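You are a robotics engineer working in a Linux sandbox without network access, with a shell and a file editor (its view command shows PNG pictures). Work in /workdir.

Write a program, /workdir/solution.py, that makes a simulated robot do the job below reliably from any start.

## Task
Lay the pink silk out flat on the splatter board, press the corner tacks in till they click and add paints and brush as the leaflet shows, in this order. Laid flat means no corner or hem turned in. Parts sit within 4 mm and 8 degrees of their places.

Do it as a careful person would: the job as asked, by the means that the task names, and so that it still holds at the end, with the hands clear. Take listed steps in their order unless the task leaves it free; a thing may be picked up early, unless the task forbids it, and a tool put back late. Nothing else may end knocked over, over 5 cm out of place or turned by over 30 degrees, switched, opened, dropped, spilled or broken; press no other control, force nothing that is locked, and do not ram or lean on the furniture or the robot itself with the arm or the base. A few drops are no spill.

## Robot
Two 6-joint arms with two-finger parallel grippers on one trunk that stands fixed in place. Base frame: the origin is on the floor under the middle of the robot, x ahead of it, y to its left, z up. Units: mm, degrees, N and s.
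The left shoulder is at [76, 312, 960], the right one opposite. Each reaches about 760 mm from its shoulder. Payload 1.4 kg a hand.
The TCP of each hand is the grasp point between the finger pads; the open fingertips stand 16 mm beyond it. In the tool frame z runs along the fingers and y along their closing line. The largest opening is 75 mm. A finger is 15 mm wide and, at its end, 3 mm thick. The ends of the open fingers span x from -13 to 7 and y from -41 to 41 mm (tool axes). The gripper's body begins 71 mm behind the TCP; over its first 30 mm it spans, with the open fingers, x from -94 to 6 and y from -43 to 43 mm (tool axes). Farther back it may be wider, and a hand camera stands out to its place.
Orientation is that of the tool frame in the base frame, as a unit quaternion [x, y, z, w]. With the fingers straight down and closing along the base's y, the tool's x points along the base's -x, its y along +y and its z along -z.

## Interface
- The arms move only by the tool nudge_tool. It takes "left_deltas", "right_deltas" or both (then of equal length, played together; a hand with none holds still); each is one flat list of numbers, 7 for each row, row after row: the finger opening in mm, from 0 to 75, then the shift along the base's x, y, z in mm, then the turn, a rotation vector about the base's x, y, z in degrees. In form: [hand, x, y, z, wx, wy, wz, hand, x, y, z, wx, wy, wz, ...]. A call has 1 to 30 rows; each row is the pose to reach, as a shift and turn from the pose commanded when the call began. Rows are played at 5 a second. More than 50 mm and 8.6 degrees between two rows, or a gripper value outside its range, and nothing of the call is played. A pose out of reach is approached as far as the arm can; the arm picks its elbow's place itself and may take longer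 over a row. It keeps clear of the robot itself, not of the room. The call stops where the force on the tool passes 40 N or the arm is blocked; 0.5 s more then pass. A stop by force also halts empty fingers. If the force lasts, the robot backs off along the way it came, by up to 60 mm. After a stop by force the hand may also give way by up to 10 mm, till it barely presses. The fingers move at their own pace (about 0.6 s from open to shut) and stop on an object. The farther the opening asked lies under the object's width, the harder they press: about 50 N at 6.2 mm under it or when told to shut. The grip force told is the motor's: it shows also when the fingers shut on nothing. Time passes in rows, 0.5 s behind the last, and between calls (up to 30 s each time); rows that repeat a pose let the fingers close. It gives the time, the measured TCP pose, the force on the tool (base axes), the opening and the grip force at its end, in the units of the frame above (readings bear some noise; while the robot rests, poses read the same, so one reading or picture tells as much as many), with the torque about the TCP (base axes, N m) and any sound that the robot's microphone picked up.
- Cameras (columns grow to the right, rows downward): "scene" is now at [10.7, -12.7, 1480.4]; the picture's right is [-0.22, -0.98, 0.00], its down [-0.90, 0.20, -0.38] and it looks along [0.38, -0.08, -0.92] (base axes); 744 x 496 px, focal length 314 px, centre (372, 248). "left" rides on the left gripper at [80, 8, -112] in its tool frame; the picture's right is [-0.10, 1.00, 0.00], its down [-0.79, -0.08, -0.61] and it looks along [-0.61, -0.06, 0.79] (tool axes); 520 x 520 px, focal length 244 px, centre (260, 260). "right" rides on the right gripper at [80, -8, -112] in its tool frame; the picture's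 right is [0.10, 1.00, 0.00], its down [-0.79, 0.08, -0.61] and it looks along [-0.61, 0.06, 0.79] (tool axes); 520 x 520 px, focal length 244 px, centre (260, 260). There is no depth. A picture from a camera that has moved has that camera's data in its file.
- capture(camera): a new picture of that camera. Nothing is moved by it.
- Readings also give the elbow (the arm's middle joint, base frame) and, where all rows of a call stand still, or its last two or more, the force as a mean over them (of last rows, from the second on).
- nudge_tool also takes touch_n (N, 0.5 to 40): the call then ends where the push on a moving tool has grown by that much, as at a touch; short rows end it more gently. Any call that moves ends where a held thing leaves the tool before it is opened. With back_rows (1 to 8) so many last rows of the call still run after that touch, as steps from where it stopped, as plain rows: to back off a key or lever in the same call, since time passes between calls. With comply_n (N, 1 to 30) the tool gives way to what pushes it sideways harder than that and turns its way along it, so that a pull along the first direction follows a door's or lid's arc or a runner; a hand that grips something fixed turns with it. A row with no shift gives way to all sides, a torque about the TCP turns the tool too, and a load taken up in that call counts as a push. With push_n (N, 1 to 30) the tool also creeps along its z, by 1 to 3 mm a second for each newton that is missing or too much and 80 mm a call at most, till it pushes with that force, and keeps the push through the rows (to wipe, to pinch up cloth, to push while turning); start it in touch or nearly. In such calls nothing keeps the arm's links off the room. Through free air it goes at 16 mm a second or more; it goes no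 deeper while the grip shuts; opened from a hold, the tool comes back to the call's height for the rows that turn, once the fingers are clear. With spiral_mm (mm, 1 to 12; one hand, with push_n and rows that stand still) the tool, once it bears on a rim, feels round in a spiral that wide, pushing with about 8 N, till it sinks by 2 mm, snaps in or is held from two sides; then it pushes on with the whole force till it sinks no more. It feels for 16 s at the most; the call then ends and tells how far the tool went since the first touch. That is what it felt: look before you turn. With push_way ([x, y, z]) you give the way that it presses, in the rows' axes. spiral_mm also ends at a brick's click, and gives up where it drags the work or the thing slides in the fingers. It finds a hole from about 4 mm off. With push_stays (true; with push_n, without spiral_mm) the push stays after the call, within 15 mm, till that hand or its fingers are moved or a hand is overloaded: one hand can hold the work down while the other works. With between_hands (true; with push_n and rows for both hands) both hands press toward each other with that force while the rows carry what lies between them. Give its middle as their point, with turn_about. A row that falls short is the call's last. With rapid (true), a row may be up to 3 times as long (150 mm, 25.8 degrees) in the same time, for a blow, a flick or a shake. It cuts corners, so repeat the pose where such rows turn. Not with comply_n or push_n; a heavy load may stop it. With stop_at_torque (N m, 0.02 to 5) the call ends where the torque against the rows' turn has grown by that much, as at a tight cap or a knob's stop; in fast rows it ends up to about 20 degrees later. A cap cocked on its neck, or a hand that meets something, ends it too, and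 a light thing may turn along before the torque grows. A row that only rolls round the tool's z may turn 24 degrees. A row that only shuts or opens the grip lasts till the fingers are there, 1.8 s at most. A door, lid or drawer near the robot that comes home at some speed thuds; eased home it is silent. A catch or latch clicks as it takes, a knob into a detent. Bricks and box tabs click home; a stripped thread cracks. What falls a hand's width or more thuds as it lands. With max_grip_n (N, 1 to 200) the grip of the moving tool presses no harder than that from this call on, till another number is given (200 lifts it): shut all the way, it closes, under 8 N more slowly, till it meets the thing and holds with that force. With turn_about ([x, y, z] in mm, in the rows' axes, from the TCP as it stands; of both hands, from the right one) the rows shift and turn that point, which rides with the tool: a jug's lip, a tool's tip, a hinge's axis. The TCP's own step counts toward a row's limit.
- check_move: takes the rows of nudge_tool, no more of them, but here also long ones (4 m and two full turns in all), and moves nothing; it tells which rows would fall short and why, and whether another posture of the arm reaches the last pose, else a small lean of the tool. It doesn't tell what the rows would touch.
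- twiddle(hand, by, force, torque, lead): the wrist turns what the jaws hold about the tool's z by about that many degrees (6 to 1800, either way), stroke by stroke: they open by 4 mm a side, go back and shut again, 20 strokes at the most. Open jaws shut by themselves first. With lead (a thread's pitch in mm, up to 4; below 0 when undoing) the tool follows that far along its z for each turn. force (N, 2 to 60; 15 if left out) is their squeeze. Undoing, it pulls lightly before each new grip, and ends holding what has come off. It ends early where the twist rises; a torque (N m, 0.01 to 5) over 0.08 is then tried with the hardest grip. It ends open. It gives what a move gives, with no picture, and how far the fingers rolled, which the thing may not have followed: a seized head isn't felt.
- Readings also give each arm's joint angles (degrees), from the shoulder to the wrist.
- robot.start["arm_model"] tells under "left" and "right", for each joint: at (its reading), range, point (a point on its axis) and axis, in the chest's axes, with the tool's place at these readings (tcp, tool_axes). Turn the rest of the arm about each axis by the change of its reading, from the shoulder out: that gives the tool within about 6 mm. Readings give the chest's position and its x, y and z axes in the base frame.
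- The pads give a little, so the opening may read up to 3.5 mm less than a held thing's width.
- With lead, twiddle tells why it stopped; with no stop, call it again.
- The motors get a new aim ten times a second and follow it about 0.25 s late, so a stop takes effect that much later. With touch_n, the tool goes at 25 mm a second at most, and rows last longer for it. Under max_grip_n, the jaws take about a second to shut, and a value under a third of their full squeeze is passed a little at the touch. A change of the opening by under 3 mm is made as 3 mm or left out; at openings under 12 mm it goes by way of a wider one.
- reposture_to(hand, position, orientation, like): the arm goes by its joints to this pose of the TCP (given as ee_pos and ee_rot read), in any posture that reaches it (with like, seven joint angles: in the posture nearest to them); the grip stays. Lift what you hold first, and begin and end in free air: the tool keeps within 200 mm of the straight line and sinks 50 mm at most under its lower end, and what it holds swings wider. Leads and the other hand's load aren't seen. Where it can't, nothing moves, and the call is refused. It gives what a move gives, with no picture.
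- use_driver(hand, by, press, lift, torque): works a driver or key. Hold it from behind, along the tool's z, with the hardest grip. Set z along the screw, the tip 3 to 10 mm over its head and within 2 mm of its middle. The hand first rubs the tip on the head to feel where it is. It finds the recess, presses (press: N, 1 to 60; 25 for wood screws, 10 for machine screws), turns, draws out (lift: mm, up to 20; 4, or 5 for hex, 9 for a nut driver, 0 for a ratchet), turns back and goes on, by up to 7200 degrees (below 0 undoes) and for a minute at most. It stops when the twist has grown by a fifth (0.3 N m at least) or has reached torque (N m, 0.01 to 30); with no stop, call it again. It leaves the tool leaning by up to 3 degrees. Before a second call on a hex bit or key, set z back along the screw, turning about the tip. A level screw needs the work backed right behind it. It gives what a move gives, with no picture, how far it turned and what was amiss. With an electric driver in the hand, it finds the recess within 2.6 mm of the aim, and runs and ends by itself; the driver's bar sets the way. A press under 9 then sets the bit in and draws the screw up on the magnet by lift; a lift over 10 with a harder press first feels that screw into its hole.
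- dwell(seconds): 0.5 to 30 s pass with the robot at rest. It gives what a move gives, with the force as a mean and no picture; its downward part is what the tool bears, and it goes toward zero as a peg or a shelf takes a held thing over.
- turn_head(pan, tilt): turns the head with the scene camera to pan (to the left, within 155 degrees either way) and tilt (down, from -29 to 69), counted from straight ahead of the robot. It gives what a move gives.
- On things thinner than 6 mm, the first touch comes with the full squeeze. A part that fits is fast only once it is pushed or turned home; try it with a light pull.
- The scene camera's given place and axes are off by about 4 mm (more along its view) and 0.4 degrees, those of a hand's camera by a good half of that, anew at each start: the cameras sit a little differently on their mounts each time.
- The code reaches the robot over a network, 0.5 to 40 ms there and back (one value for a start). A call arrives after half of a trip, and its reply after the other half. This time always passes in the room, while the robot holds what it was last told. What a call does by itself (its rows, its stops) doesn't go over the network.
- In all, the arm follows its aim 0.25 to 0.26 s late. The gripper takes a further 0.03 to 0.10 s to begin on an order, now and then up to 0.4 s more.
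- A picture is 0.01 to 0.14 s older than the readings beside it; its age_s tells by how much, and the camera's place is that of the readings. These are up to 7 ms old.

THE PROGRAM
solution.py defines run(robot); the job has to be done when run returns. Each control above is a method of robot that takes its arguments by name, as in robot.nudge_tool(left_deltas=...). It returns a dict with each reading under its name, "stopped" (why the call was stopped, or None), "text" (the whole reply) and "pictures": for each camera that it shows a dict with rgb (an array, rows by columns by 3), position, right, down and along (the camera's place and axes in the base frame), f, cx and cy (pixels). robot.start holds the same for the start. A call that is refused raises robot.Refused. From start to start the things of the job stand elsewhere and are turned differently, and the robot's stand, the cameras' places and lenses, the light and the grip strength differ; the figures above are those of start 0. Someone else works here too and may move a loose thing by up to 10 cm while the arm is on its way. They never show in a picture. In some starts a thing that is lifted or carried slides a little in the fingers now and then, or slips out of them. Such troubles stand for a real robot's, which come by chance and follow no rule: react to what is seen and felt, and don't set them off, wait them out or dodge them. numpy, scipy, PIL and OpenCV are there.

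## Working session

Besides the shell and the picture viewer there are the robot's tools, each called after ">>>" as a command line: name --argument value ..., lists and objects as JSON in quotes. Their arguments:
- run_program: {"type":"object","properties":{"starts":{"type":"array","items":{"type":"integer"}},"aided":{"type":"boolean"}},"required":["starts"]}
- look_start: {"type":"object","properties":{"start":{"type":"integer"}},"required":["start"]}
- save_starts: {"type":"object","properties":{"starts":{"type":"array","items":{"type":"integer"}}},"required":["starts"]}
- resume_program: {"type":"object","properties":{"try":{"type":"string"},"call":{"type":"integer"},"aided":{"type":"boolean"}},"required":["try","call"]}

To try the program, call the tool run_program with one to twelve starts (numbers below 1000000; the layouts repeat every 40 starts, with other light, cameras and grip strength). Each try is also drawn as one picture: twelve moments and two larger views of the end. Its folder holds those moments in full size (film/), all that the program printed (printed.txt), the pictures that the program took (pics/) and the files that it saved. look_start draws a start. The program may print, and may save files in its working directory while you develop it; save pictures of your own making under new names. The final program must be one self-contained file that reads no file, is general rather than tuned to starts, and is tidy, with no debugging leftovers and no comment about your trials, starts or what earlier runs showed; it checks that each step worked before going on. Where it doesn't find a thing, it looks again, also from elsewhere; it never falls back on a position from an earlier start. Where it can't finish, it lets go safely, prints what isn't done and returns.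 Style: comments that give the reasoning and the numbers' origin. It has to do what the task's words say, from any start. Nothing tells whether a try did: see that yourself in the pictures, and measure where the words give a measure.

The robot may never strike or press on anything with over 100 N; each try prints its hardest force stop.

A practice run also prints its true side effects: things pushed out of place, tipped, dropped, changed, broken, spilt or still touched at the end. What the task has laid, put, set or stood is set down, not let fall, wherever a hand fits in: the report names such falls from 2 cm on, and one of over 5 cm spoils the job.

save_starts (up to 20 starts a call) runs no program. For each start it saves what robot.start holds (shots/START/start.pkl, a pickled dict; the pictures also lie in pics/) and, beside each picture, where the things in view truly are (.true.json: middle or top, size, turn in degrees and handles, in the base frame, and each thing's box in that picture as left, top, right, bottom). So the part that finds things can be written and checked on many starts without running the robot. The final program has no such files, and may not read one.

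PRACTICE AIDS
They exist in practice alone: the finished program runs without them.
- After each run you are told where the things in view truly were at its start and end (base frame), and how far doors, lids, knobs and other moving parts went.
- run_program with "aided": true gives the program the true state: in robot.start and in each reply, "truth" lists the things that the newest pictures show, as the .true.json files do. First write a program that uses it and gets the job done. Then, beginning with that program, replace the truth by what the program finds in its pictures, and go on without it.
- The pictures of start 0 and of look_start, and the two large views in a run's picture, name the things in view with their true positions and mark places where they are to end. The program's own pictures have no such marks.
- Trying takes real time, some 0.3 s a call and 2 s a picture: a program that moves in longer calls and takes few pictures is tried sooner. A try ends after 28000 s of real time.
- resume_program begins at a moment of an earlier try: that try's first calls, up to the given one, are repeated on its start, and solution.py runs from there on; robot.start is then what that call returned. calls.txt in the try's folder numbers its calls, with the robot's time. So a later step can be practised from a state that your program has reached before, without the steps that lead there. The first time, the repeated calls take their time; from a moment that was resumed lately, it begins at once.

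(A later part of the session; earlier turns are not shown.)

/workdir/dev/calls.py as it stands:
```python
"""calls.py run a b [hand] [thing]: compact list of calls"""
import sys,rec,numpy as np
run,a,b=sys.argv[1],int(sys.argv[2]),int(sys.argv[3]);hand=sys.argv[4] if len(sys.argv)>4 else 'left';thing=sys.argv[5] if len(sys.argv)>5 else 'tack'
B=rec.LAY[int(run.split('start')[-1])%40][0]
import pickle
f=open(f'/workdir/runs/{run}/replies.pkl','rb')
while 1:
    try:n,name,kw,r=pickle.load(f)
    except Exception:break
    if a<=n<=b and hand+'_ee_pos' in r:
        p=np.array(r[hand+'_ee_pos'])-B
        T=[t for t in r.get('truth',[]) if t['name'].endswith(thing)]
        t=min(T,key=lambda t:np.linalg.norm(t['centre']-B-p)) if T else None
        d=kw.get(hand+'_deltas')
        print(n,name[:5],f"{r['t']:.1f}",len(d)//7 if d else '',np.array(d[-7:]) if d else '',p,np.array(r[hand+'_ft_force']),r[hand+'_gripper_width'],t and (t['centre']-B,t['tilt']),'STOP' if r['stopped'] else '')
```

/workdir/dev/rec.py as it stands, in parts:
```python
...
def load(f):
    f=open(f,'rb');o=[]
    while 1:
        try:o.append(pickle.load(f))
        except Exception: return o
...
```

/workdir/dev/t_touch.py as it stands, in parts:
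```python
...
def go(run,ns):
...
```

```bash
cd /workdir; dev/o 049_start414 200 60; cd dev; python3 calls.py 049_start414 284 308 left tack
```

```text
== 049_start414
[562 958s] seated <tack [-131.4 -95.2 8.1] tilt 1@-161 q0.89 err [-0.4 -0.2 0.1] t0>
[562 958s] seated <tack [130.9 95. 7.6] tilt 1@134 q0.98 err [-0.1 -0. -0.4] t0>
[566 967s] seated <tack [-131. 95. 9.] tilt 0@0 q0.00 err [-56. -161. 32.] t0>
[566 967s] seated <tack [-131. 95. 9.] tilt 0@0 q0.00 err [-56. -161. 32.] t0>
[566 967s] seat checked tack 2 False
[566 967s] found <tack [-73.9 259.3 -22. ] tilt 2@-56 q0.64 err [1.1 3.3 1. ] t0>
[566 967s] found <brush [117. 485.5 -5.8] tilt 90@-8 q0.80 err [2. -0.5 0.2] t90>
[566 967s] found <yellow pot [263.7 346.6 0.6] tilt 0@-112 q0.99 err [-0.3 -0.4 0.6] t0>
[566 967s] found <black pot [-155.4 446.4 -1.9] tilt 0@-119 q0.76 err [0.6 -0.6 -1.9] t0>
[566 967s] found <blue pot [-2.3 295.6 -0.4] tilt 0@-116 q0.81 err [0.7 -0.4 -0.4] t0>
[566 967s] found <red pot [101.2 348.4 -0.1] tilt 0@-102 q0.89 err [0.2 -0.6 -0.1] t0>
[568 981s] silk lack [-0.6 -1.3] short [-0.4 -0.7 0.8 0.6 -0.7 -1.2 0.7 1. ] miss 2.8 T[[123 124 0] [125 -124 0] [-124 -124 0] [-124 124 1]] 1.0 top3
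[572 991s] examined 2 <tack [-78.7 250.2 -23.9] tilt 5@62 q0.92 err [0.3 -0.8 -0.9] t0> [-4.8 -9.2 -1.9]
[572 991s] TROUBLE the tack is stuck in the table
[598 1030s] seated <tack [130.7 -95. 7.7] tilt 1@-150 q0.97 err [-0.3 0. -0.3] t0>
[598 1030s] seated <tack [-131. -95. 7.6] tilt 0@-38 q0.80 err [-0. 0. -0.4] t0>
[598 1030s] seated <tack [130.7 94.4 7.9] tilt 1@-117 q0.97 err [-0.3 -0.6 -0.1] t0>
[602 1041s] seated <tack [-131. 95. 9.] tilt 0@0 q0.00 err [-50. -154. 32.] t0>
[602 1041s] seated <tack [-131. 95. 9.] tilt 0@0 q0.00 err [-50. -154. 32.] t0>
[602 1041s] seat checked tack 2 False
[602 1041s] found <tack [-81.3 247.7 -22.5] tilt 5@32 q0.93 err [-0.3 -1.3 0.5] t0>
[602 1041s] found <brush [117.1 486. -5.6] tilt 90@-8 q0.78 err [2.1 0. 0.4] t90>
[602 1041s] found <yellow pot [265.9 347.5 0. ] tilt 0@-94 q0.92 err [1.9 0.5 0. ] t0>
[602 1041s] found <black pot [-156. 446.1 -0.1] tilt 1@-49 q0.74 err [-0. -0.9 -0.1] t0>
[602 1041s] found <blue pot [-2.8 295.2 0.1] tilt 0@111 q0.83 err [0.2 -0.8 0.1] t0>
[602 1041s] found <red pot [102.5 349.2 -2.5] tilt 1@-98 q0.77 err [1.5 0.2 -2.5] t0>
[604 1055s] silk lack [-0.6 -1.3] short [0.4 -1.1 0.6 0.3 -0.9 -1.1 1.1 0.7] miss 2.9 T[[123 124 0] [125 -124 0] [-124 -124 0] [-124 124 1]] 1.0 top3
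[608 1065s] examined 2 <tack [-82.7 247. -22.2] tilt 7@47 q0.85 err [-0.7 -2. 0.8] t0> [-1.3 -0.7 0.3]
[608 1065s] TROUBLE the tack is stuck in the table
[634 1105s] seated <tack [130.7 -94.6 8. ] tilt 1@147 q0.99 err [-0.3 0.4 0. ] t0>
[634 1105s] seated <tack [-131.1 -94.8 7.4] tilt 2@130 q0.88 err [-0.1 0.2 -0.6] t0>
[634 1105s] seated <tack [130.6 95.2 7.8] tilt 0@-173 q0.98 err [-0.4 0.2 -0.2] t0>
[638 1113s] seated <tack [-131. 95. 9.] tilt 0@0 q0.00 err [-46. -154. 32.] t0>
[638 1113s] seated <tack [-131. 95. 9.] tilt 0@0 q0.00 err [-46. -154. 32.] t0>
[638 1113s] seat checked tack 2 False
[638 1113s] found <tack [-84.8 248.5 -22.6] tilt 1@-45 q0.82 err [0.2 -0.5 0.4] t0>
[638 1113s] found <brush [116.9 486.1 -6.1] tilt 90@-8 q0.96 err [1.9 0.1 -0.1] t90>
[638 1113s] found <yellow pot [264.1 346.7 0.5] tilt 0@-95 q0.96 err [0.1 -0.3 0.5] t0>
[638 1113s] found <black pot [-156.5 446.3 0.7] tilt 0@158 q0.69 err [-0.5 -0.7 0.7] t0>
[638 1113s] found <blue pot [-2.8 295.5 -0.2] tilt 0@-147 q0.85 err [0.2 -0.5 -0.2] t0>
[638 1113s] found <red pot [101.5 348.5 -0.2] tilt 0@-129 q0.93 err [0.5 -0.5 -0.2] t0>
[640 1128s] silk lack [-0.6 -1.3] short [0.5 -0.8 0.7 0.5 -0.8 -1.2 0.3 0.8] miss 2.8 T[[123 124 0] [125 -124 0] [-124 -124 0] [-124 124 1]] 1.0 top3
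[644 1137s] examined 2 <tack [-87.9 247.3 -22.3] tilt 4@75 q0.88 err [0.1 -1.7 0.7] t0> [-3.2 -1.1 0.2]
[644 1137s] TROUBLE the tack is stuck in the table
[670 1176s] seated <tack [131. -94.9 7.6] tilt 0@172 q0.95 err [-0. 0.1 -0.4] t0>
[670 1176s] seated <tack [-131.5 -95.2 8.2] tilt 2@-163 q0.86 err [-0.5 -0.2 0.2] t0>
[670 1176s] seated <tack [130.8 95. 7.7] tilt 0@-176 q1.00 err [-0.2 -0. -0.3] t0>
[674 1184s] seated <tack [-131. 95. 9.] tilt 0@0 q0.00 err [-42. -154. 32.] t0>
[674 1184s] seated <tack [-131. 95. 9.] tilt 0@0 q0.00 err [-42. -154. 32.] t0>
[674 1184s] seat checked tack 2 False
[674 1184s] found <tack [-88.7 248.5 -22.3] tilt 2@-29 q0.86 err [0.3 -0.5 0.7] t0>
[674 1184s] found <brush [117.3 485.7 -6. ] tilt 90@-8 q0.85 err [2.3 -0.3 0. ] t90>
[674 1184s] found <yellow pot [263.8 346.5 0.9] tilt 0@152 q0.97 err [-0.2 -0.5 0.9] t0>
[674 1184s] found <black pot [-155.4 446.5 -1.8] tilt 1@-125 q0.77 err [0.6 -0.5 -1.8] t0>
[674 1184s] found <blue pot [-2.1 295.5 -0.3] tilt 0@174 q0.84 err [0.9 -0.5 -0.3] t0>
[674 1184s] found <red pot [102. 348.4 -0.1] tilt 0@167 q0.95 err [1. -0.6 -0.1] t0>
[676 1198s] silk lack [-0.6 -1.3] short [0.5 -0.8 0.7 0.3 -0.8 -1.1 0.4 0.8] miss 2.3 T[[123 124 0] [125 -124 0] [-124 -124 0] [-124 124 1]] 1.0 top3
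[680 1208s] examined 2 <tack [-91. 246.9 -22.2] tilt 5@67 q0.87 err [0. -2.1 0.8] t0> [-2.3 -1.5 0.1]
[680 1208s] TROUBLE the tack is stuck in the table
Stopped, as the tack is stuck in the table. Not done: tack, red pot, blue pot, black pot, yellow pot, brush.
284 nudge 476.4 3 [ 0.   0.7  1.3 35.5  0.7 -0.1  0.1] [ -9.1 357.   84.3] [ 0.3  0.2 -0.9] 15.5 (array([ -5., 357.,  50.]), 2) 
286 nudge 480.6 18 [   0.   132.7 -270.    -3.1   -0.2    2.9  -20.1] [128.6  86.1  95.4] [-2.9  1.1 -0.7] 15.5 (array([132.,  93.,  63.]), 2) 
287 nudge 486.1   [128.8  86.2  95.5] [-2.3  1.3  0.2] 15.5 (array([133.,  93.,  63.]), 2) 
291 nudge 488.0 4 [  0.   -5.1  -2.2 -18.3   1.5  -6.7   0.2] [121.3  87.3  60.7] [ 3.8 -1.3 -1. ] 15.5 (array([129.,  98.,  26.]), 2) 
294 nudge 489.1 1 [  0.    1.4  -3.1 -11.   -0.6   0.5   0.2] [121.1  87.4  59.7] [ 2.9 -1.1 -1.2] 15.5 (array([128.,  98.,  25.]), 2) 
295 nudge 489.9 2 [ 0.   0.4 -1.8 -3.7 -0.1  0.   0.1] [121.1  87.4  59.7] [ 2.2 -1.   0.1] 15.8 (array([128.,  98.,  25.]), 2) 
296 nudge 491.0 3 [ 0.   1.5 -2.4 24.  -0.5 -0.7  0.1] [123.3  85.4  80.6] [-0.3  1.  -1. ] 15.5 (array([131.,  96.,  45.]), 3) 
297 nudge 491.9 2 [ 0.   0.1  0.5 35.7  0.1 -0.2  0.2] [123.2  85.4 118.5] [ 2.1 -0.8 -1.3] 15.5 (array([131.,  96.,  83.]), 3) 
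298 nudge 497.2   [123.4  85.2 119. ] [ 1.5  0.  -0.4] 15.5 (array([131.,  95.,  84.]), 3) 
299 nudge 500.6 14 [   0.  -137.4  268.8  -35.8    0.3   -0.9   19.8] [-13.8 351.3  90.3] [ 0.6  0.  -0.6] 15.5 (array([ -7., 352.,  55.]), 4) 
300 nudge 501.7 3 [  0.   -3.2   7.6 -46.2  -0.1   1.4   0.4] [-14.8 357.5  53.1] [0.5 0.  0.6] 15.5 (array([ -8., 357.,  19.]), 4) 
301 nudge 503.8 8 [  0.   -0.1   0.4 -22.8  -0.    0.2  -0. ] [-13.8 358.8  32.8] [-2.1 -0.9  4.2] 15.5 (array([ -7., 358.,  -1.]), 4) 
302 nudge 504.7 2 [ 0.   0.2  0.9  3.  -0.  -0.3  0.1] [-13.6 358.9  33.2] [-0.1 -0.3  1. ] 15.5 (array([ -6., 358.,  -1.]), 4) 
303 nudge 505.6 1 [35.6  0.   0.   0.   0.   0.   0. ] [-13.7 358.7  32.9] [0.3 0.6 0.9] 35.6 (array([-21., 354., -18.]), 0) 
304 nudge 506.7 3 [35.6  6.4 -3.5 35.3 -0.  -1.1  0.3] [-11.6 358.1  57.8] [ 0.1 -0.9 -2.1] 35.6 (array([-21., 354., -23.]), 0) 
305 nudge 507.5 1 [35.6  0.9 -3.6 25.2 -0.5 -0.  -0.5] [ -9.1 355.1  84.1] [ 0.1 -0.7 -1.2] 35.6 (array([-21., 354., -23.]), 0) 
306 nudge 508.4 2 [35.6  0.7  0.1  0.3  0.  -0.1  0. ] [ -9.1 355.1  84.2] [-0.4 -0.3 -0.8] 35.6 (array([-21., 354., -23.]), 0) 
307 nudge 509.3 1 [54.6  0.   0.   0.   0.   0.   0. ] [ -9.  354.4  84.3] [ 0.5  1.  -0.5] 54.5 (array([-21., 354., -23.]), 0) 
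308 nudge 510.2 2 [54.6  0.2 -0.7  0.2  0.1 -0.1 -0. ] [ -8.9 354.4  84.3] [-0.5  0.  -0.4] 54.5 (array([-21., 353., -23.]), 0) 
```

```bash
cd /workdir; grep -n -E "^\[(2[6-9][0-9]|30[0-9]|33[0-9]|34[0-9]) " runs/049_start414/out.txt | cut -c1-220; cd dev; python3 calls.py 049_start414 272 285 left tack; cat t_touch.py; cat t_touch2.py
```

```text
57:[262 444s] pressed 15 [-2.6  2.6 12.3] True <tack [-133.1  -93.1    3.7] tilt 0@-20 q0.00 err [-2.1  1.9 -4.3] t2>
58:[267 448s] seated <tack [-131.4  -94.1    9. ] tilt 1@113 q0.98 err [-0.4  0.9  1. ] t0>
59:[272 464s] examined 2 <tack [ -4.8 357.   -0. ] tilt 1@-162 q0.93 err [ 0.2 -0.   1. ] t0> [-0.8 -0.3  0.6]
60:[272 464s] plan 3.82 left 40.0 [131.  95.   9.] [0. 0. 1.]
61:[275 469s] before pick <tack [ -4.3 356.8  -0.2] tilt 1@168 q0.87 err [ 0.7 -0.2  0.8] t0> [ 0.6 -0.3 -0.2]
62:[279 471s] before pick <tack [ -5.  357.   -0.2] tilt 2@176 q0.83 err [-0.   0.   0.8] t0> [-0.4  0.2 -0. ]
63:[282 474s] gripped 15.5 [0.2 1.1 0.2] <tack [ -5.  357.   -0.2] tilt 2@176 q0.91 err [-0.  -1.  -0.2] t2>
64:[290 486s] held <tack [132.2  93.2  61.8] tilt 6@18 q0.76 err [-0.8 -0.8 -1.2] t2> 15.5 2
65:[293 488s] held <tack [128.9  97.5  24.6] tilt 1@-45 q0.71 err [-0.1 -0.5 -1.4] t2> 15.5 2
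67:[294 489s] TROUBLE the left arm was stopped
69:[301 504s] set down [ 0.1  0.8 -1.2] [-2.1 -0.9  4.2] <tack [ -4.8 357.8  -1.4] tilt 2@175 q0.00 err [ 2.2 -0.2 -0.4] t4>
70:[331 546s] seated <tack [130.3 -95.2   8.3] tilt 1@-156 q0.97 err [-0.7 -0.2  0.3] t0>
71:[331 546s] seated <tack [-131.   -94.9    7.5] tilt 0@-47 q0.77 err [ 0.   0.1 -0.5] t0>
72:[335 555s] seated <tack [131.  95.   9.] tilt 0@0 q0.00 err [  0. 190.   1.] t0>
73:[335 555s] seated <tack [131.  95.   9.] tilt 0@0 q0.00 err [  0. 190.   1.] t0>
74:[335 555s] seat checked tack 2 False
75:[335 555s] found <tack [-100.1  253.8   -3.4] tilt 39@91 q0.92 err [-0.1 -0.2 -0.4] t40>
76:[335 555s] found <tack [-22.9 348.7 -23.3] tilt 7@-160 q0.74 err [ 5.1  2.7 -0.3] t0>
77:[335 555s] found <brush [117.3 486.2  -5.7] tilt 90@-8 q0.85 err [2.3 0.2 0.3] t90>
78:[335 555s] found <yellow pot [266.3 347.3  -0. ] tilt 0@-134 q0.87 err [ 2.3  0.3 -0. ] t0>
79:[335 555s] found <black pot [-155.9  447.2   -1.2] tilt 0@-55 q0.76 err [ 0.1  0.2 -1.2] t0>
80:[335 555s] found <blue pot [ -2.6 295.8  -0.4] tilt 0@-116 q0.83 err [ 0.4 -0.2 -0.4] t0>
81:[335 555s] found <red pot [103.  348.8  -1.5] tilt 1@-97 q0.86 err [ 2.  -0.2 -1.5] t0>
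82:[337 568s] silk lack [-0.6 -1.3] short [-0.4 -0.7  0.7  0.5 -0.8 -1.2  1.1  1. ] miss 2.8 T[[123 124 0] [125 -124 0] [-124 -124 0] [-124 124 1]] 1.0 top3
83:[341 578s] examined 2 <tack [-100.5  253.7   -2.7] tilt 39@91 q0.89 err [-0.5 -0.3  0.3] t40> [-0.4 -0.1  0.7]
84:[341 578s] plan 9.82 left 55.0 [131.  95.   9.] [0. 0. 1.]
85:[344 583s] before pick <tack [-100.5  253.2   -2.6] tilt 39@89 q0.75 err [-0.5 -0.8  0.4] t40> [-0.5 -0.5  0.1]
86:[349 586s] before pick <tack [-100.9  253.    -2.8] tilt 40@87 q0.78 err [-0.9 -1.   0.2] t40> [-0.8 -0.6  0. ]
274 nudge 468.9 11 [ 35.6  -7.1  14.3 -32.7  13.8 -23.9 -45.7] [ -9.8 356.9  82.7] [1.2 0.9 0.3] 36.0 (array([ -5., 357.,  -1.]), 0) 
276 nudge 469.8 1 [ 35.6  -2.1   1.5 -37.2  -0.5   1.1  -0. ] [ -9.7 356.9  55.9] [-2.1  0.   1.1] 36.0 (array([ -5., 357.,  -1.]), 0) 
277 nudge 470.5 1 [35.6  6.9  1.7  3.1 -0.2 -0.8  0. ] [ -6.4 359.5  55.2] [-1.8 -0.4  0. ] 36.0 (array([ -5., 357.,  -1.]), 0) 
278 nudge 471.2 1 [35.6 -3.6 -2.6  5.2  0.6 -0.5 -0.1] [ -8.9 357.6  54.6] [ 1.6 -0.4 -0.8] 36.0 (array([ -5., 357.,  -1.]), 0) 
280 nudge 472.6 3 [ 35.6  -4.7   0.6 -31.6  -0.6   0.6  -0.2] [-10.7 358.1  31. ] [-0.2  0.3  1.6] 36.0 (array([ -5., 357.,  -1.]), 0) 
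281 nudge 473.3 1 [35.6  5.2  0.4 11.   0.5 -1.6  0.8] [ -9.5 358.3  33. ] [ 1.4 -0.5 -1.4] 36.0 (array([ -5., 357.,  -1.]), 0) 
282 nudge 474.2 1 [0. 0. 0. 0. 0. 0. 0.] [ -9.4 358.6  33.3] [0.3 0.  0.8] 15.5 (array([ -5., 358.,   0.]), 2) 
283 nudge 475.3 3 [ 0.   2.5 -2.6 18.2 -0.6 -0.  -0.7] [ -9.8 357.5  48.7] [ 0.4 -0.3 -0.7] 15.5 (array([ -6., 356.,  15.]), 2) 
284 nudge 476.4 3 [ 0.   0.7  1.3 35.5  0.7 -0.1  0.1] [ -9.1 357.   84.3] [ 0.3  0.2 -0.9] 15.5 (array([ -5., 357.,  50.]), 2) 
import rec,sol,glob,sys
from sol import *
def go(run,ns):
    n=[int(f.split('snap')[1][:-4]) for f in glob.glob(f'/workdir/runs/{run}/snap*.pkl')][0]
    o=rec.restore(run,n);rb=o.robot;room=o.room
    rep={r[0]:r for r in rec.load(f'/workdir/runs/{run}/replies.pkl') if r[0] in ns}
    for n in ns:
        if 'left_ee_pos' not in rep[n][3]:continue
        rb.link.reply=rep[n][3]
        for a in rb.arms:a.q=a.read_joints();a.local*=0
        (a,),ra=rb.left.balls(rb.left.q[None],rb.left.width);(b,),r2=rb.right.balls(rb.right.q[None],rb.right.width)
        D=norm(a[:,None]-b[None])-ra[:,None]-r2[None];i,j=np.unravel_index(D.argmin(),D.shape)
        print(run,n,rb.left.force,rb.right.force,'gap',D.min().round(),i-len(a),j-len(a),a[i].round(),b[j].round(),np.round(room.clearance(rb.right,rb.right.q[None],75)).ravel())
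        p,R=rb.left.pose();print('   right ball in left tool frame',((b[j]-p)@R).round(),r2[j].round(),end='');p,R=rb.right.pose();print('  own',((b[j]-p)@R).round(),' left ball in right frame',((a[i]-p)@R).round())
if __name__=='__main__':
    go('048_start49',[509,513,521,525]);go('047_start75',[537,538,542,550])
import rec,sol,glob,sys,pickle,multiprocessing as mp
from sol import *
def go(d):
    run=d.split('/')[-1]
    s=glob.glob(d+'/snap*.pkl')
    if not s:return ''
    try:o=rec.restore(run,int(s[0].split('snap')[1][:-4]))
    except Exception as e:return run+' x'
    rb=o.robot;f=open(d+'/replies.pkl','rb');G=[];guard=[]
    while 1:
        try:n,name,kw,r=pickle.load(f)
        except Exception:break
        if name!='nudge_tool':continue
        rb.link.reply=r
        for a in rb.arms:a.q=a.read_joints();a.local=a.local*0
        (a,),ra=rb.left.balls(rb.left.q[None],rb.left.width);(b,),r2=rb.right.balls(rb.right.q[None],rb.right.width)
        g=(norm(a[:,None]-b[None])-ra[:,None]-r2[None]).min();G.append((round(g),n))
        if 'other arm' in r['text']:guard.append((n,round(g)))
    return f'{run} min {min(G)} n<10: {sum(g<10 for g,n in G)} guard {guard}'
if __name__=='__main__':
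    import os
    D=[d for p in sys.argv[1:] for d in sorted(glob.glob('/workdir/runs/'+p)) if os.path.exists(d+'/replies.pkl')]
    for s in mp.Pool(2).map(go,D):print(s)
```

```bash
cd /workdir/dev; python3 pic.py a 049_start414 3 0.9 270 272 275 279 290 293 2>&1 | tail -3; python3 - <<EOF
import t_touch
t_touch.go('049_start414',[287,291,294,295])
import rec
for r in rec.load('/workdir/runs/049_start414/replies.pkl'):
    if r[0] in (294,295): print(r[3]['text'][:600])
EOF
```

```text
049_start414 287 [-2.3  1.3  0.2] [-0.2 -1.   0.3] gap 58.0 -9 -74 [ -8. 137. 121.] [-19.  62. 144.] [129.  44.]
   right ball in left tool frame [  59.  -82. -128.] 2.0  own [-8. 39. 14.]  left ball in right frame [-19.  96.  68.]
049_start414 291 [ 3.8 -1.3 -1. ] [-1.   0.1  0.9] gap 34.0 -6 -28 [ -8. 140. 249.] [-42.  56. 236.] [129.  19.]
   right ball in left tool frame [ -32.  -82. -236.] 10.0  own [-69.  46. -58.]  left ball in right frame [-124.   98.   -6.]
049_start414 294 [ 2.9 -1.1 -1.2] [ 0.7 -0.3  1.7] gap 34.0 -6 -28 [ -8. 141. 248.] [-42.  56. 235.] [129.  19.]
   right ball in left tool frame [ -32.  -83. -236.] 10.0  own [-69.  46. -58.]  left ball in right frame [-123.   99.   -6.]
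049_start414 295 [ 2.2 -1.   0.1] [ 0.4 -0.4  0.6] gap 34.0 -6 -28 [ -8. 141. 248.] [-42.  56. 235.] [129.  19.]
   right ball in left tool frame [ -32.  -83. -237.] 10.0  own [-69.  46. -58.]  left ball in right frame [-123.   99.   -6.]
t: 489.1
left_ee_pos: [621.1, 47.4, 819.7]
left_ee_rot: [0.183, 0.895, -0.023, 0.406]
left_ft_force: [2.9, -1.1, -1.2]
left_wrist_torque: [0.01, 0.04, -0.07]
left_gripper_width: 15.5
left_grasp_force: 55.4
left_joint angles: [26.6, 55.1, 0.0, 71.4, 6.1, 98.7, -0.3]
left_elbow: [271.1, 194.0, 1111.1]
left hand out of reach, approached as far as the arm can: row 1 (row 1: the arm would meet the other arm; short by 10.0 mm and 1.0 degrees)
right_ee_pos: [488.5, -16.0, 914.2]
right_ee_rot: [-0.259, 0.843, 0.133, 0.452]
right_ft_force: [0.7, -0.3, 1.7]
right_wrist_torque: [0.0, 0.02, 0.02]
right_gr
t: 489.9
left_ee_pos: [621.1, 47.4, 819.7]
left_ee_rot: [0.183, 0.895, -0.023, 0.406]
left_ft_force: [2.2, -1.0, 0.1]
left_wrist_torque: [-0.02, 0.04, 0.0]
left_gripper_width: 15.8
left_grasp_force: 57.7
left_joint angles: [26.6, 55.1, 0.0, 71.4, 6.1, 98.7, -0.3]
left_elbow: [271.1, 194.0, 1111.1]
left hand out of reach, approached as far as the arm can: row 1 (row 1: the arm would meet the other arm; short by 4.0 mm and 0.0 degrees)
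right_ee_pos: [488.4, -16.0, 914.2]
right_ee_rot: [-0.259, 0.843, 0.133, 0.452]
right_ft_force: [0.4, -0.4, 0.6]
right_wrist_torque: [-0.03, 0.03, 0.01]
right_gri
```

View /workdir/v/a.png

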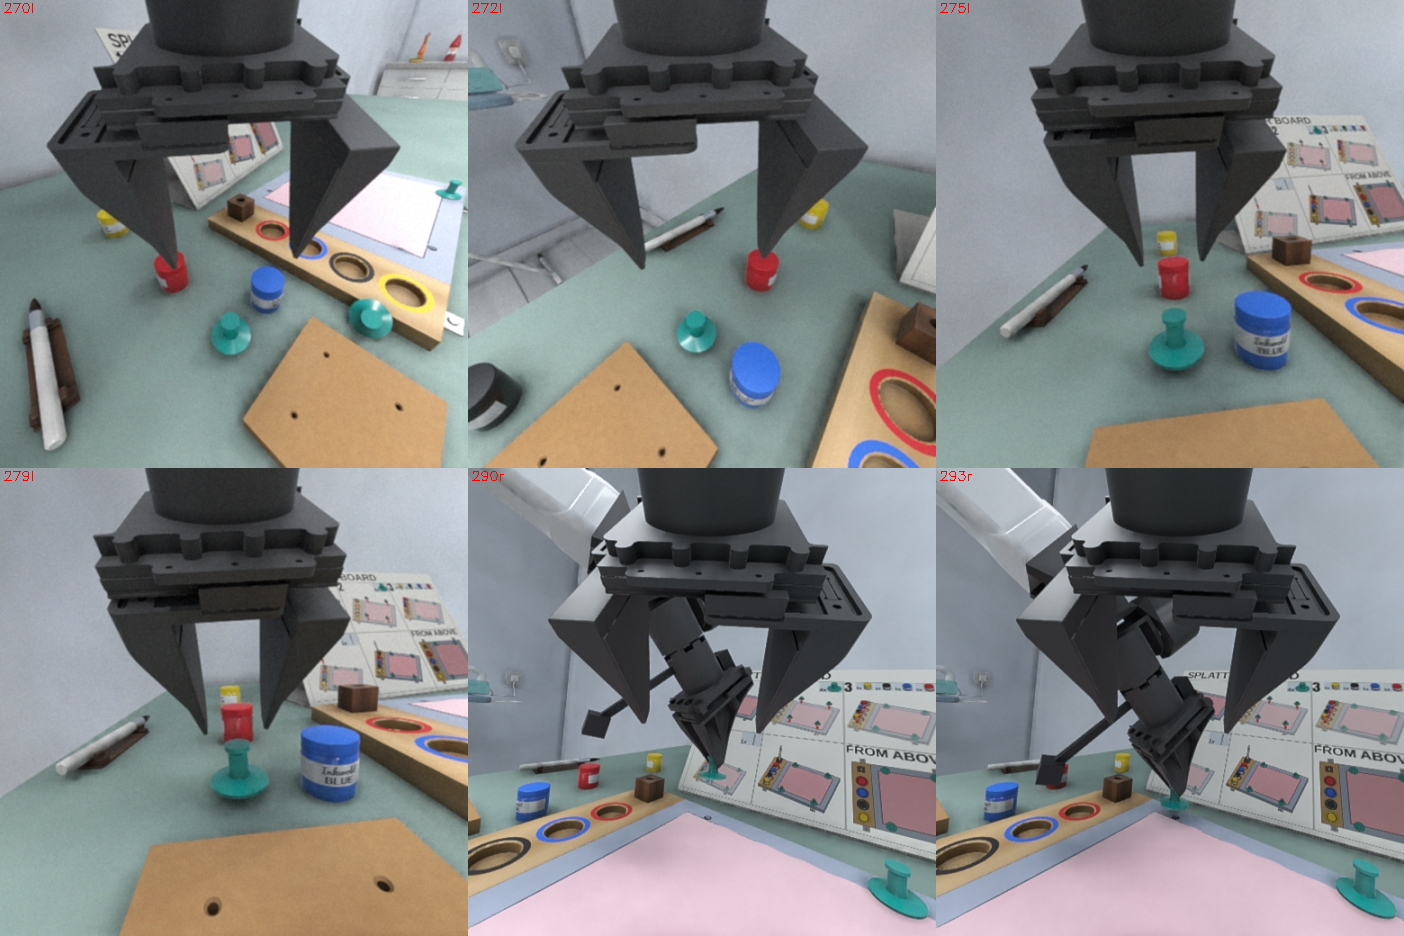

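```bash
cd /workdir; grep -n -E "TROUBLE|STOP|blocked|reach" runs/049_start487/out.txt | cut -c1-260 | head -20; grep -n -E "TROUBLE|STOP|blocked|reach" runs/049_start49/out.txt | cut -c1-300 | head -20; cat dev/joints.py; cat dev/stub_full.py; cat dev/stub_resume.py
```

```text
23:  [120] stopped in row 21 (right hand): the arm was blocked; the commanded pose is now the measured one stopped in row 21 (right hand): the arm was blocked; the commanded pose is now the measured one
24:  [121] stopped in row 3 (right hand): the arm was blocked; the commanded pose is now the measured one stopped in row 3 (right hand): the arm was blocked; the commanded pose is now the measured one
25:[121 216s] TROUBLE the right arm was stopped on its way
26:  [122] stopped in row 2 (right hand): the arm was blocked; the commanded pose is now the measured one stopped in row 2 (right hand): the arm was blocked; the commanded pose is now the measured one
27:  [123] stopped in row 1 (right hand): the arm was blocked; the commanded pose is now the measured one stopped in row 1 (right hand): the arm was blocked; the commanded pose is now the measured one
28:  [124] stopped in row 2 (right hand): the arm was blocked; the commanded pose is now the measured one stopped in row 2 (right hand): the arm was blocked; the commanded pose is now the measured one
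29:  [125] stopped in row 3 (right hand): the arm was blocked; the commanded pose is now the measured one stopped in row 3 (right hand): the arm was blocked; the commanded pose is now the measured one
96:[361 572s] TROUBLE the red pot is no longer where it was
56:  [260] None left hand out of reach, approached as far as the arm can: row 9 (row 9: the arm would meet the robot's body; short by 6.0 mm and 5.0 degrees)
57:  [261] None left hand out of reach, approached as far as the arm can: row 1 (row 1: the arm would meet the robot's body; short by 4.0 mm and 3.0 degrees)
58:[261 392s] TROUBLE the left arm was stopped on its way
74:  [300] None left hand out of reach, approached as far as the arm can: row 10 (row 10: the arm would meet the robot's body; short by 6.0 mm and 5.0 degrees)
75:  [301] None left hand out of reach, approached as far as the arm can: row 1 (row 1: the arm would meet the robot's body; short by 4.0 mm and 3.0 degrees)
76:[301 468s] TROUBLE the left arm was stopped on its way
"""joints.py run hand a-b ...: joint readings"""
import sys,rec,sol,pickle,numpy as np
run,hand=sys.argv[1:3];rs=[tuple(map(int,a.split('-'))) for a in sys.argv[3:]]
f=open(f'/workdir/runs/{run}/replies.pkl','rb')
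while 1:
    try:n,name,kw,r=pickle.load(f)
    except Exception:break
    if n==0: print([(j.get('range')) for j in r['arm_model'][hand]['joints']] if 'joints' in r['arm_model'][hand] else r['arm_model'][hand].keys())
    if any(a<=n<=b for a,b in rs) and hand+'_joint angles' in r:
        d=kw.get(hand+'_deltas')
        print(n,np.array(r[hand+'_joint angles']),np.array(r[hand+'_ee_pos']),np.array(d[-6:]) if d else '',np.array(r[hand+'_elbow']))
import sys,traceback; sys.path.insert(0,'/workdir/dev')
import rec,sol
def run(robot):
    robot=rec.start(robot)
    try: sol.run(robot)
    except Exception: sol.log(traceback.format_exc()[-700:])
import sys,traceback; sys.path.insert(0,'/workdir/dev')
import rec,sol
def run(robot):
    robot=rec.start(robot)
    try:
        a=rec.restore('041_start78',187,robot);a.robot.link.reply=robot.start;robot.n=625
        for arm in a.robot.arms: arm.q=arm.read_joints();arm.command=arm.q+arm.droop
        a.room.placed=sol.GOALS[:7]
        for _ in range(3):
          try:
            a.recover();a.survey()
            a.bring(sol.GOALS[7]);break
          except sol.Trouble as t:sol.log('TROUBLE',t)
    except Exception: sol.log(traceback.format_exc()[-700:])
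```

```bash
cd /workdir/dev; sed -n 15,34p ../runs/049_start487/out.txt | cut -c1-200; python3 joints.py 049_start487 right 116-130; python3 calls.py 049_start487 116 130 right; ls ../runs/049_start487/film | head -20; sed -n 118,128p ../runs/049_start487/calls.txt | cut -c1-150
```

```text
[110 170s] found <brush [-25.6 494.7  -6.5] tilt 90@-11 q0.98 err [ 2.4 -0.3 -0.5] t90>
[110 170s] found <yellow pot [165.  273.2  -0.1] tilt 0@-147 q0.92 err [ 0.   0.2 -0.1] t0>
[110 170s] found <black pot [-179.9  247.2    0.4] tilt 0@60 q0.66 err [0.1 1.2 0.4] t0>
[110 170s] found <blue pot [ 42.4 303.7  -0.4] tilt 1@22 q0.93 err [ 0.4 -0.3 -0.4] t0>
[110 170s] found <red pot [ 71.2 396.9  -0.5] tilt 0@137 q0.89 err [ 0.2 -0.1 -0.5] t0>
[112 180s] silk lack [ 0.5 -1.3] short [-0.3 -0.3 -0.1  1.3 -1.7 -1.   1.3  1. ] miss 2.6 T[[122 124 0] [124 -123 0] [-124 -124 0] [-124 123 0]] 1.0 top4
[116 199s] examined 2 <tack [-145.9  485.3   -1.3] tilt 1@145 q0.86 err [ 0.1 -0.7 -0.3] t0> [ 0.8  0.2 -2.3]
[116 199s] plan 3.41 right 45.0 [131. -95.   9.] [0. 0. 1.]
  [120] stopped in row 21 (right hand): the arm was blocked; the commanded pose is now the measured one stopped in row 21 (right hand): the arm was blocked; the commanded pose is now the measured one
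  [121] stopped in row 3 (right hand): the arm was blocked; the commanded pose is now the measured one stopped in row 3 (right hand): the arm was blocked; the commanded pose is now the measured one
[121 216s] TROUBLE the right arm was stopped on its way
  [122] stopped in row 2 (right hand): the arm was blocked; the commanded pose is now the measured one stopped in row 2 (right hand): the arm was blocked; the commanded pose is now the measured one
  [123] stopped in row 1 (right hand): the arm was blocked; the commanded pose is now the measured one stopped in row 1 (right hand): the arm was blocked; the commanded pose is now the measured one
  [124] stopped in row 2 (right hand): the arm was blocked; the commanded pose is now the measured one stopped in row 2 (right hand): the arm was blocked; the commanded pose is now the measured one
  [125] stopped in row 3 (right hand): the arm was blocked; the commanded pose is now the measured one stopped in row 3 (right hand): the arm was blocked; the commanded pose is now the measured one
[152 275s] seated <tack [131. -95.   9.] tilt 0@0 q0.00 err [ 164. -377.   10.] t0>
[152 275s] seated <tack [131. -95.   9.] tilt 0@0 q0.00 err [ 164. -377.   10.] t0>
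[152 275s] seat checked tack 2 False
[152 275s] found <tack [280.8 341.7  -0.5] tilt 0@72 q0.98 err [-0.2 -0.3  0.5] t0>
[152 275s] found <tack [-33.5 282.3   0.2] tilt 1@150 q0.95 err [-0.5  0.3  1.2] t0>
dict_keys(['at', 'range', 'point', 'axis', 'slides', 'tcp', 'tool_axes'])
117 [-55.2  -0.4   0.  100.3  74.7  89.8  -0.3] [ 202.1 -503.5  997.6]  [  70.  -315.1 1224. ]
119 [ 9.6 31.1  0.  76.  42.3 88.2 -2.4] [ 545.2 -214.5  942.2] [344.8 288.4 -62.4  -9.6 -25.   67.4] [ 214.  -274.1 1186.2]
120 [70.2 59.7  0.  54.6 10.1 85.7 -5.5] [279.2 332.1 874.4] [-269.8  548.8  -71.4   16.4  -20.1   63.5] [ 143.9  -67.  1093. ]
121 [70.4 59.8  0.  55.4 10.2 85.7 -5.5] [275.9 330.  868.1] [-6.2  0.3  1.1 -0.  -0.3  0.4] [ 143.   -66.2 1092.9]
122 [70.4 59.8  0.  55.4  9.9 85.8 -5.5] [276.3 330.4 868.4] [-1.8  1.3  4.2  0.4 -0.4  0.1] [ 143.   -66.2 1092.9]
123 [70.3 59.8  0.  55.4  9.8 85.8 -5.5] [276.7 330.7 868.6] [0. 0. 0. 0. 0. 0.] [ 143.   -66.2 1092.9]
124 [70.4 59.8  0.  55.9  9.3 85.9 -5.5] [276.6 330.7 867. ] [-1.8  1.3  4.2  0.4 -0.4  0.1] [ 143.   -66.2 1092.9]
125 [70.4 59.4  0.  54.  12.1 86.  -5.5] [276.2 329.9 876.8] [-1.6  2.  24.7  0.6 -0.5  0.1] [ 143.   -67.1 1094. ]
126 [ 4.2 27.4  0.  79.1 45.6 87.9 -2.9] [ 525.4 -261.7  949.3] [ 246.5 -593.8   74.6  -16.4   22.6  -68.9] [ 201.1 -290.  1193.9]
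127 [-56.5  -1.1   0.  100.6  75.7  89.5  -1.9] [ 194.1 -502.7  999.4] [-330.6 -237.1   48.     9.9   22.7  -61.7] [  68.  -313.1 1224.1]
129 [ 50.    7.6   0.  108.3  41.2  87.4 -47.7] [316.1 -33.9 934.9] [120.6 470.3 -66.5 -13.4 -23.8 152.1] [  95.1 -257.9 1222.1]
117 nudge 204.7   [-247.9 -313.5  237.6] [-0.4 -0.2 -0.1] 0.0 (array([-33., 282.,  -1.]), 0) 
119 nudge 209.5 21 [ 35.6 344.8 288.4 -62.4  -9.6 -25.   67.4] [ 95.2 -24.5 182.2] [-1.4 -0.8 -0.2] 36.0 (array([-33., 282.,  -1.]), 0) 
120 nudge 214.7 21 [  35.6 -269.8  548.8  -71.4   16.4  -20.1   63.5] [-170.8  522.1  114.4] [-0.4  0.1 -0.5] 36.0 (array([-146.,  486.,   -1.]), 0) STOP
121 nudge 216.3 3 [35.6 -6.2  0.3  1.1 -0.  -0.3  0.4] [-174.1  520.   108.1] [-0.7 -1.4 -0.7] 36.0 (array([-146.,  486.,   -1.]), 0) STOP
122 nudge 217.7 2 [35.6 -1.8  1.3  4.2  0.4 -0.4  0.1] [-173.7  520.4  108.4] [-0.2 -1.5  0.3] 36.0 (array([-146.,  486.,   -1.]), 0) STOP
123 nudge 219.2 1 [55.  0.  0.  0.  0.  0.  0.] [-173.3  520.7  108.6] [ 1.2  0.7 -1.4] 55.0 (array([-146.,  486.,   -1.]), 0) STOP
124 nudge 220.6 2 [55.  -1.8  1.3  4.2  0.4 -0.4  0.1] [-173.4  520.7  107. ] [-0.5 -0.9  0.6] 55.0 (array([-146.,  486.,   -1.]), 0) STOP
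125 nudge 222.2 3 [55.  -1.6  2.  24.7  0.6 -0.5  0.1] [-173.8  519.9  116.8] [ 0.3 -0.8  0.2] 55.0 (array([-146.,  486.,   -1.]), 0) STOP
126 nudge 226.9 21 [  55.   246.5 -593.8   74.6  -16.4   22.6  -68.9] [ 75.4 -71.7 189.3] [2.9 0.4 1.1] 55.0 (array([-33., 282.,  -1.]), 0) 
127 nudge 231.4 20 [  55.  -330.6 -237.1   48.     9.9   22.7  -61.7] [-255.9 -312.7  239.4] [ 0.5 -0.9 -0.4] 55.0 (array([-33., 282.,  -1.]), 0) 
129 nudge 237.7 27 [ 75.  120.6 470.3 -66.5 -13.4 -23.8 152.1] [-133.9  156.1  174.9] [0.8 0.4 0.8] 75.0 (array([-33., 282.,  -1.]), 0) 
00_0s.png
01_43s.png
02_80s.png
03_125s.png
04_158s.png
05_245s.png
06_341s.png
07_482s.png
08_581s.png
09_703s.png
10_824s.png
11_924s.png
118 204.8 s check_move
119 209.5 s nudge_tool
120 214.7 s nudge_tool
121 216.3 s nudge_tool
122 217.7 s nudge_tool
123 219.2 s nudge_tool
124 220.6 s nudge_tool
125 222.2 s nudge_tool
126 226.9 s nudge_tool
127 231.4 s nudge_tool
128 231.4 s capture
```

```bash
cd /workdir/dev; sed -n 52,58p ../runs/049_start49/out.txt | cut -c1-200; sed -n 70,76p ../runs/049_start49/out.txt | cut -c1-200; sed -n 88,100p ../runs/049_start49/out.txt | cut -c1-200; python3 joints.py 049_start49 left 254-263;  sed -n 252,262p ../runs/049_start49/calls.txt | cut -c1-150; python3 - <<EOF
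import rec,sol,numpy as np
for r in rec.load('/workdir/runs/049_start49/replies.pkl'):
    if 252<r[0]<262 and r[1]=='check_move': print(r[0],np.round(r[2]['left_deltas'][-14:],1),r[3]['text'][:400])
EOF
```

```text
[243 368s] pressed 15 [-0.2  0.4 14.8] True <tack [129.5  96.2   3.6] tilt 0@-156 q0.00 err [-1.5  1.2 -4.4] t0>
[249 373s] seated <tack [131.1  94.9   7.5] tilt 1@167 q0.94 err [ 0.1 -0.1 -0.5] t0>
[254 386s] examined 2 <tack [-174.5  376.1   -3.9] tilt 34@-179 q0.94 err [-0.5  0.1  0.1] t35> [-1.   0.4 -0.9]
[254 386s] plan 6.99 left -35.0 [-131.   95.    9.] [0. 0. 1.]
  [260] None left hand out of reach, approached as far as the arm can: row 9 (row 9: the arm would meet the robot's body; short by 6.0 mm and 5.0 degrees)
  [261] None left hand out of reach, approached as far as the arm can: row 1 (row 1: the arm would meet the robot's body; short by 4.0 mm and 3.0 degrees)
[261 392s] TROUBLE the left arm was stopped on its way
[291 441s] found <red pot [ 74.5 372.   -0.1] tilt 0@-98 q0.92 err [ 0.5  0.  -0.1] t0>
[293 453s] silk lack [ 1.4 -0.9] short [ 0.6  0.7  0.6 -1.7 -0.4 -0.4  0.4  0.1] miss 2.5 T[[124 124 0] [124 -123 0] [-123 -122 0] [-122 126 2]] 1.0 top3
[297 461s] examined 2 <tack [-174.4  376.1   -3.9] tilt 34@-179 q0.94 err [-0.4  0.1  0.1] t35> [-0.9 -0.2  0.4]
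[297 461s] plan 15.0 left -35.0 [-131.   95.    9.] [0. 0. 1.]
  [300] None left hand out of reach, approached as far as the arm can: row 10 (row 10: the arm would meet the robot's body; short by 6.0 mm and 5.0 degrees)
  [301] None left hand out of reach, approached as far as the arm can: row 1 (row 1: the arm would meet the robot's body; short by 4.0 mm and 3.0 degrees)
[301 468s] TROUBLE the left arm was stopped on its way
[331 514s] found <red pot [ 74.4 372.   -0.3] tilt 0@-40 q0.86 err [ 0.4  0.  -0.3] t0>
[333 530s] silk lack [ 0.7 -1.5] short [ 0.6  0.6  0.6 -1.6 -0.4 -0.4  0.4  0.3] miss 2.3 T[[124 124 0] [124 -123 0] [-123 -122 0] [-122 126 2]] 1.0 top3
[337 538s] examined 2 <tack [-174.3  376.2   -3.9] tilt 35@-179 q0.91 err [-0.3  0.2  0.1] t35> [-0.9 -0.1 -0.5]
[337 538s] plan 18.65 left -55.0 [ 12. 300.  -4.] [-0.3 -0.5  0.8]
[341 560s] before pick <tack [-173.7  376.2   -3.8] tilt 35@-179 q0.91 err [0.3 0.2 0.2] t35> [ 0.6 -0.   0.1]
[344 562s] before pick <tack [-173.5  376.3   -3.7] tilt 35@-180 q0.83 err [0.5 0.3 0.3] t35> [0.3 0.  0.2]
[346 564s] gripped 15.8 [-0.9 -1.1 -0.8] <tack [-173.5  376.3   -3.7] tilt 35@-180 q0.91 err [0.5 0.3 0.3] t35>
[355 576s] held <tack [ 14.6 300.   47.3] tilt 36@-120 q0.76 err [ 0.6 -1.   0.3] t37> 15.5 2
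[358 578s] held <tack [ 11.6 301.2   7. ] tilt 35@-120 q0.69 err [ 0.6  0.2 -1. ] t36> 15.5 2
[364 583s] set down [-2.5  0.1 -0.6] [-2.5  0.1  1.3] <tack [  9.4 300.1  -4.6] tilt 35@-120 q0.00 err [ 0.4  0.1 -0.6] t36>
[374 603s] examined 2 <tack [  8.6 300.2  -3. ] tilt 35@-122 q0.99 err [-0.4 -0.8  1. ] t35> [-3.4  0.2  1. ]
[374 603s] plan 3.05 right 10.0 [-131.   95.    9.] [0. 0. 1.]
[380 619s] before pick <tack [  8.3 300.   -3.2] tilt 36@-122 q0.85 err [-0.7 -1.   0.8] t35> [-0.2 -0.1 -0.1]
dict_keys(['at', 'range', 'point', 'axis', 'slides', 'tcp', 'tool_axes'])
260 [-23.4   0.    0.  141.9  40.2  82.5  -2.1] [219.4 347.2 830.7] [-50.6  -8.3 -38.3 -10.6 -13.5 -45.1] [  78.   308.  1223.8]
261 [-23.4   0.    0.  141.9  40.3  82.5  -2.1] [219.3 347.2 830.7] [-4.2 -1.7 -5.2 -1.1 -2.2 -5.2] [  78.   308.  1223.8]
262 [-23.4   0.    0.  141.9  40.3  82.5  -2.1] [219.3 347.2 830.7] [-0.5 -0.2  0.1 -0.1 -0.4 -0. ] [  78.   308.  1223.8]
263 [-23.4   0.    0.  141.9  40.3  82.3  -2.5] [219.3 346.8 830.7] [0. 0. 0. 0. 0. 0.] [  78.   308.  1223.8]
252 381.4 s capture
253 385.6 s nudge_tool
254 385.6 s capture
255 388.7 s check_move
256 388.8 s check_move
257 388.8 s check_move
258 388.8 s check_move
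259 388.8 s check_move
260 391.2 s nudge_tool
261 391.9 s nudge_tool
262 392.9 s nudge_tool
255 [ 75.  -47.7 -19.2 -37.9  -4.5  -8.5 -58.6  75.  -48.9 -18.7 -88.5  -4.6  -8.5 -58.6] left hand would fall short: row 8, 9 (row 8: the arm would meet the robot's body; short by 8.0 mm and 9.0 degrees; another posture of the arm reaches the last pose)
256 [ 75.  -47.7 -15.8 -37.7  -6.7 -10.1 -54.3  75.  -49.  -18.  -88.5  -6.8 -10.  -54.3] left hand would fall short: row 8, 9 (row 8: the arm would meet the robot's body; short by 6.0 mm and 6.0 degrees; another posture of the arm reaches the last pose)
257 [ 75.  -48.3 -12.4 -37.6  -8.8 -11.6 -50.   75.  -48.7 -17.2 -88.2  -8.9 -11.5 -50. ] left hand would fall short: row 8 (row 8: the arm would meet the robot's body; short by 4.0 mm and 4.0 degrees; another posture of the arm reaches the last pose)
258 [ 75.  -48.4 -22.5 -38.3  -2.4  -6.9 -62.9  75.  -49.3 -19.5 -88.8  -2.4  -6.9 -62.9] left hand would fall short: row 7, 8, 9 (row 7: the arm would meet the robot's body; short by 4.0 mm and 4.0 degrees; another posture of the arm reaches the last pose)
259 [ 75.  -49.6  -8.5 -37.6 -10.8 -13.2 -45.5  75.  -48.7 -15.6 -87.9 -11.  -13.1 -45.4] every row is in reach
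```

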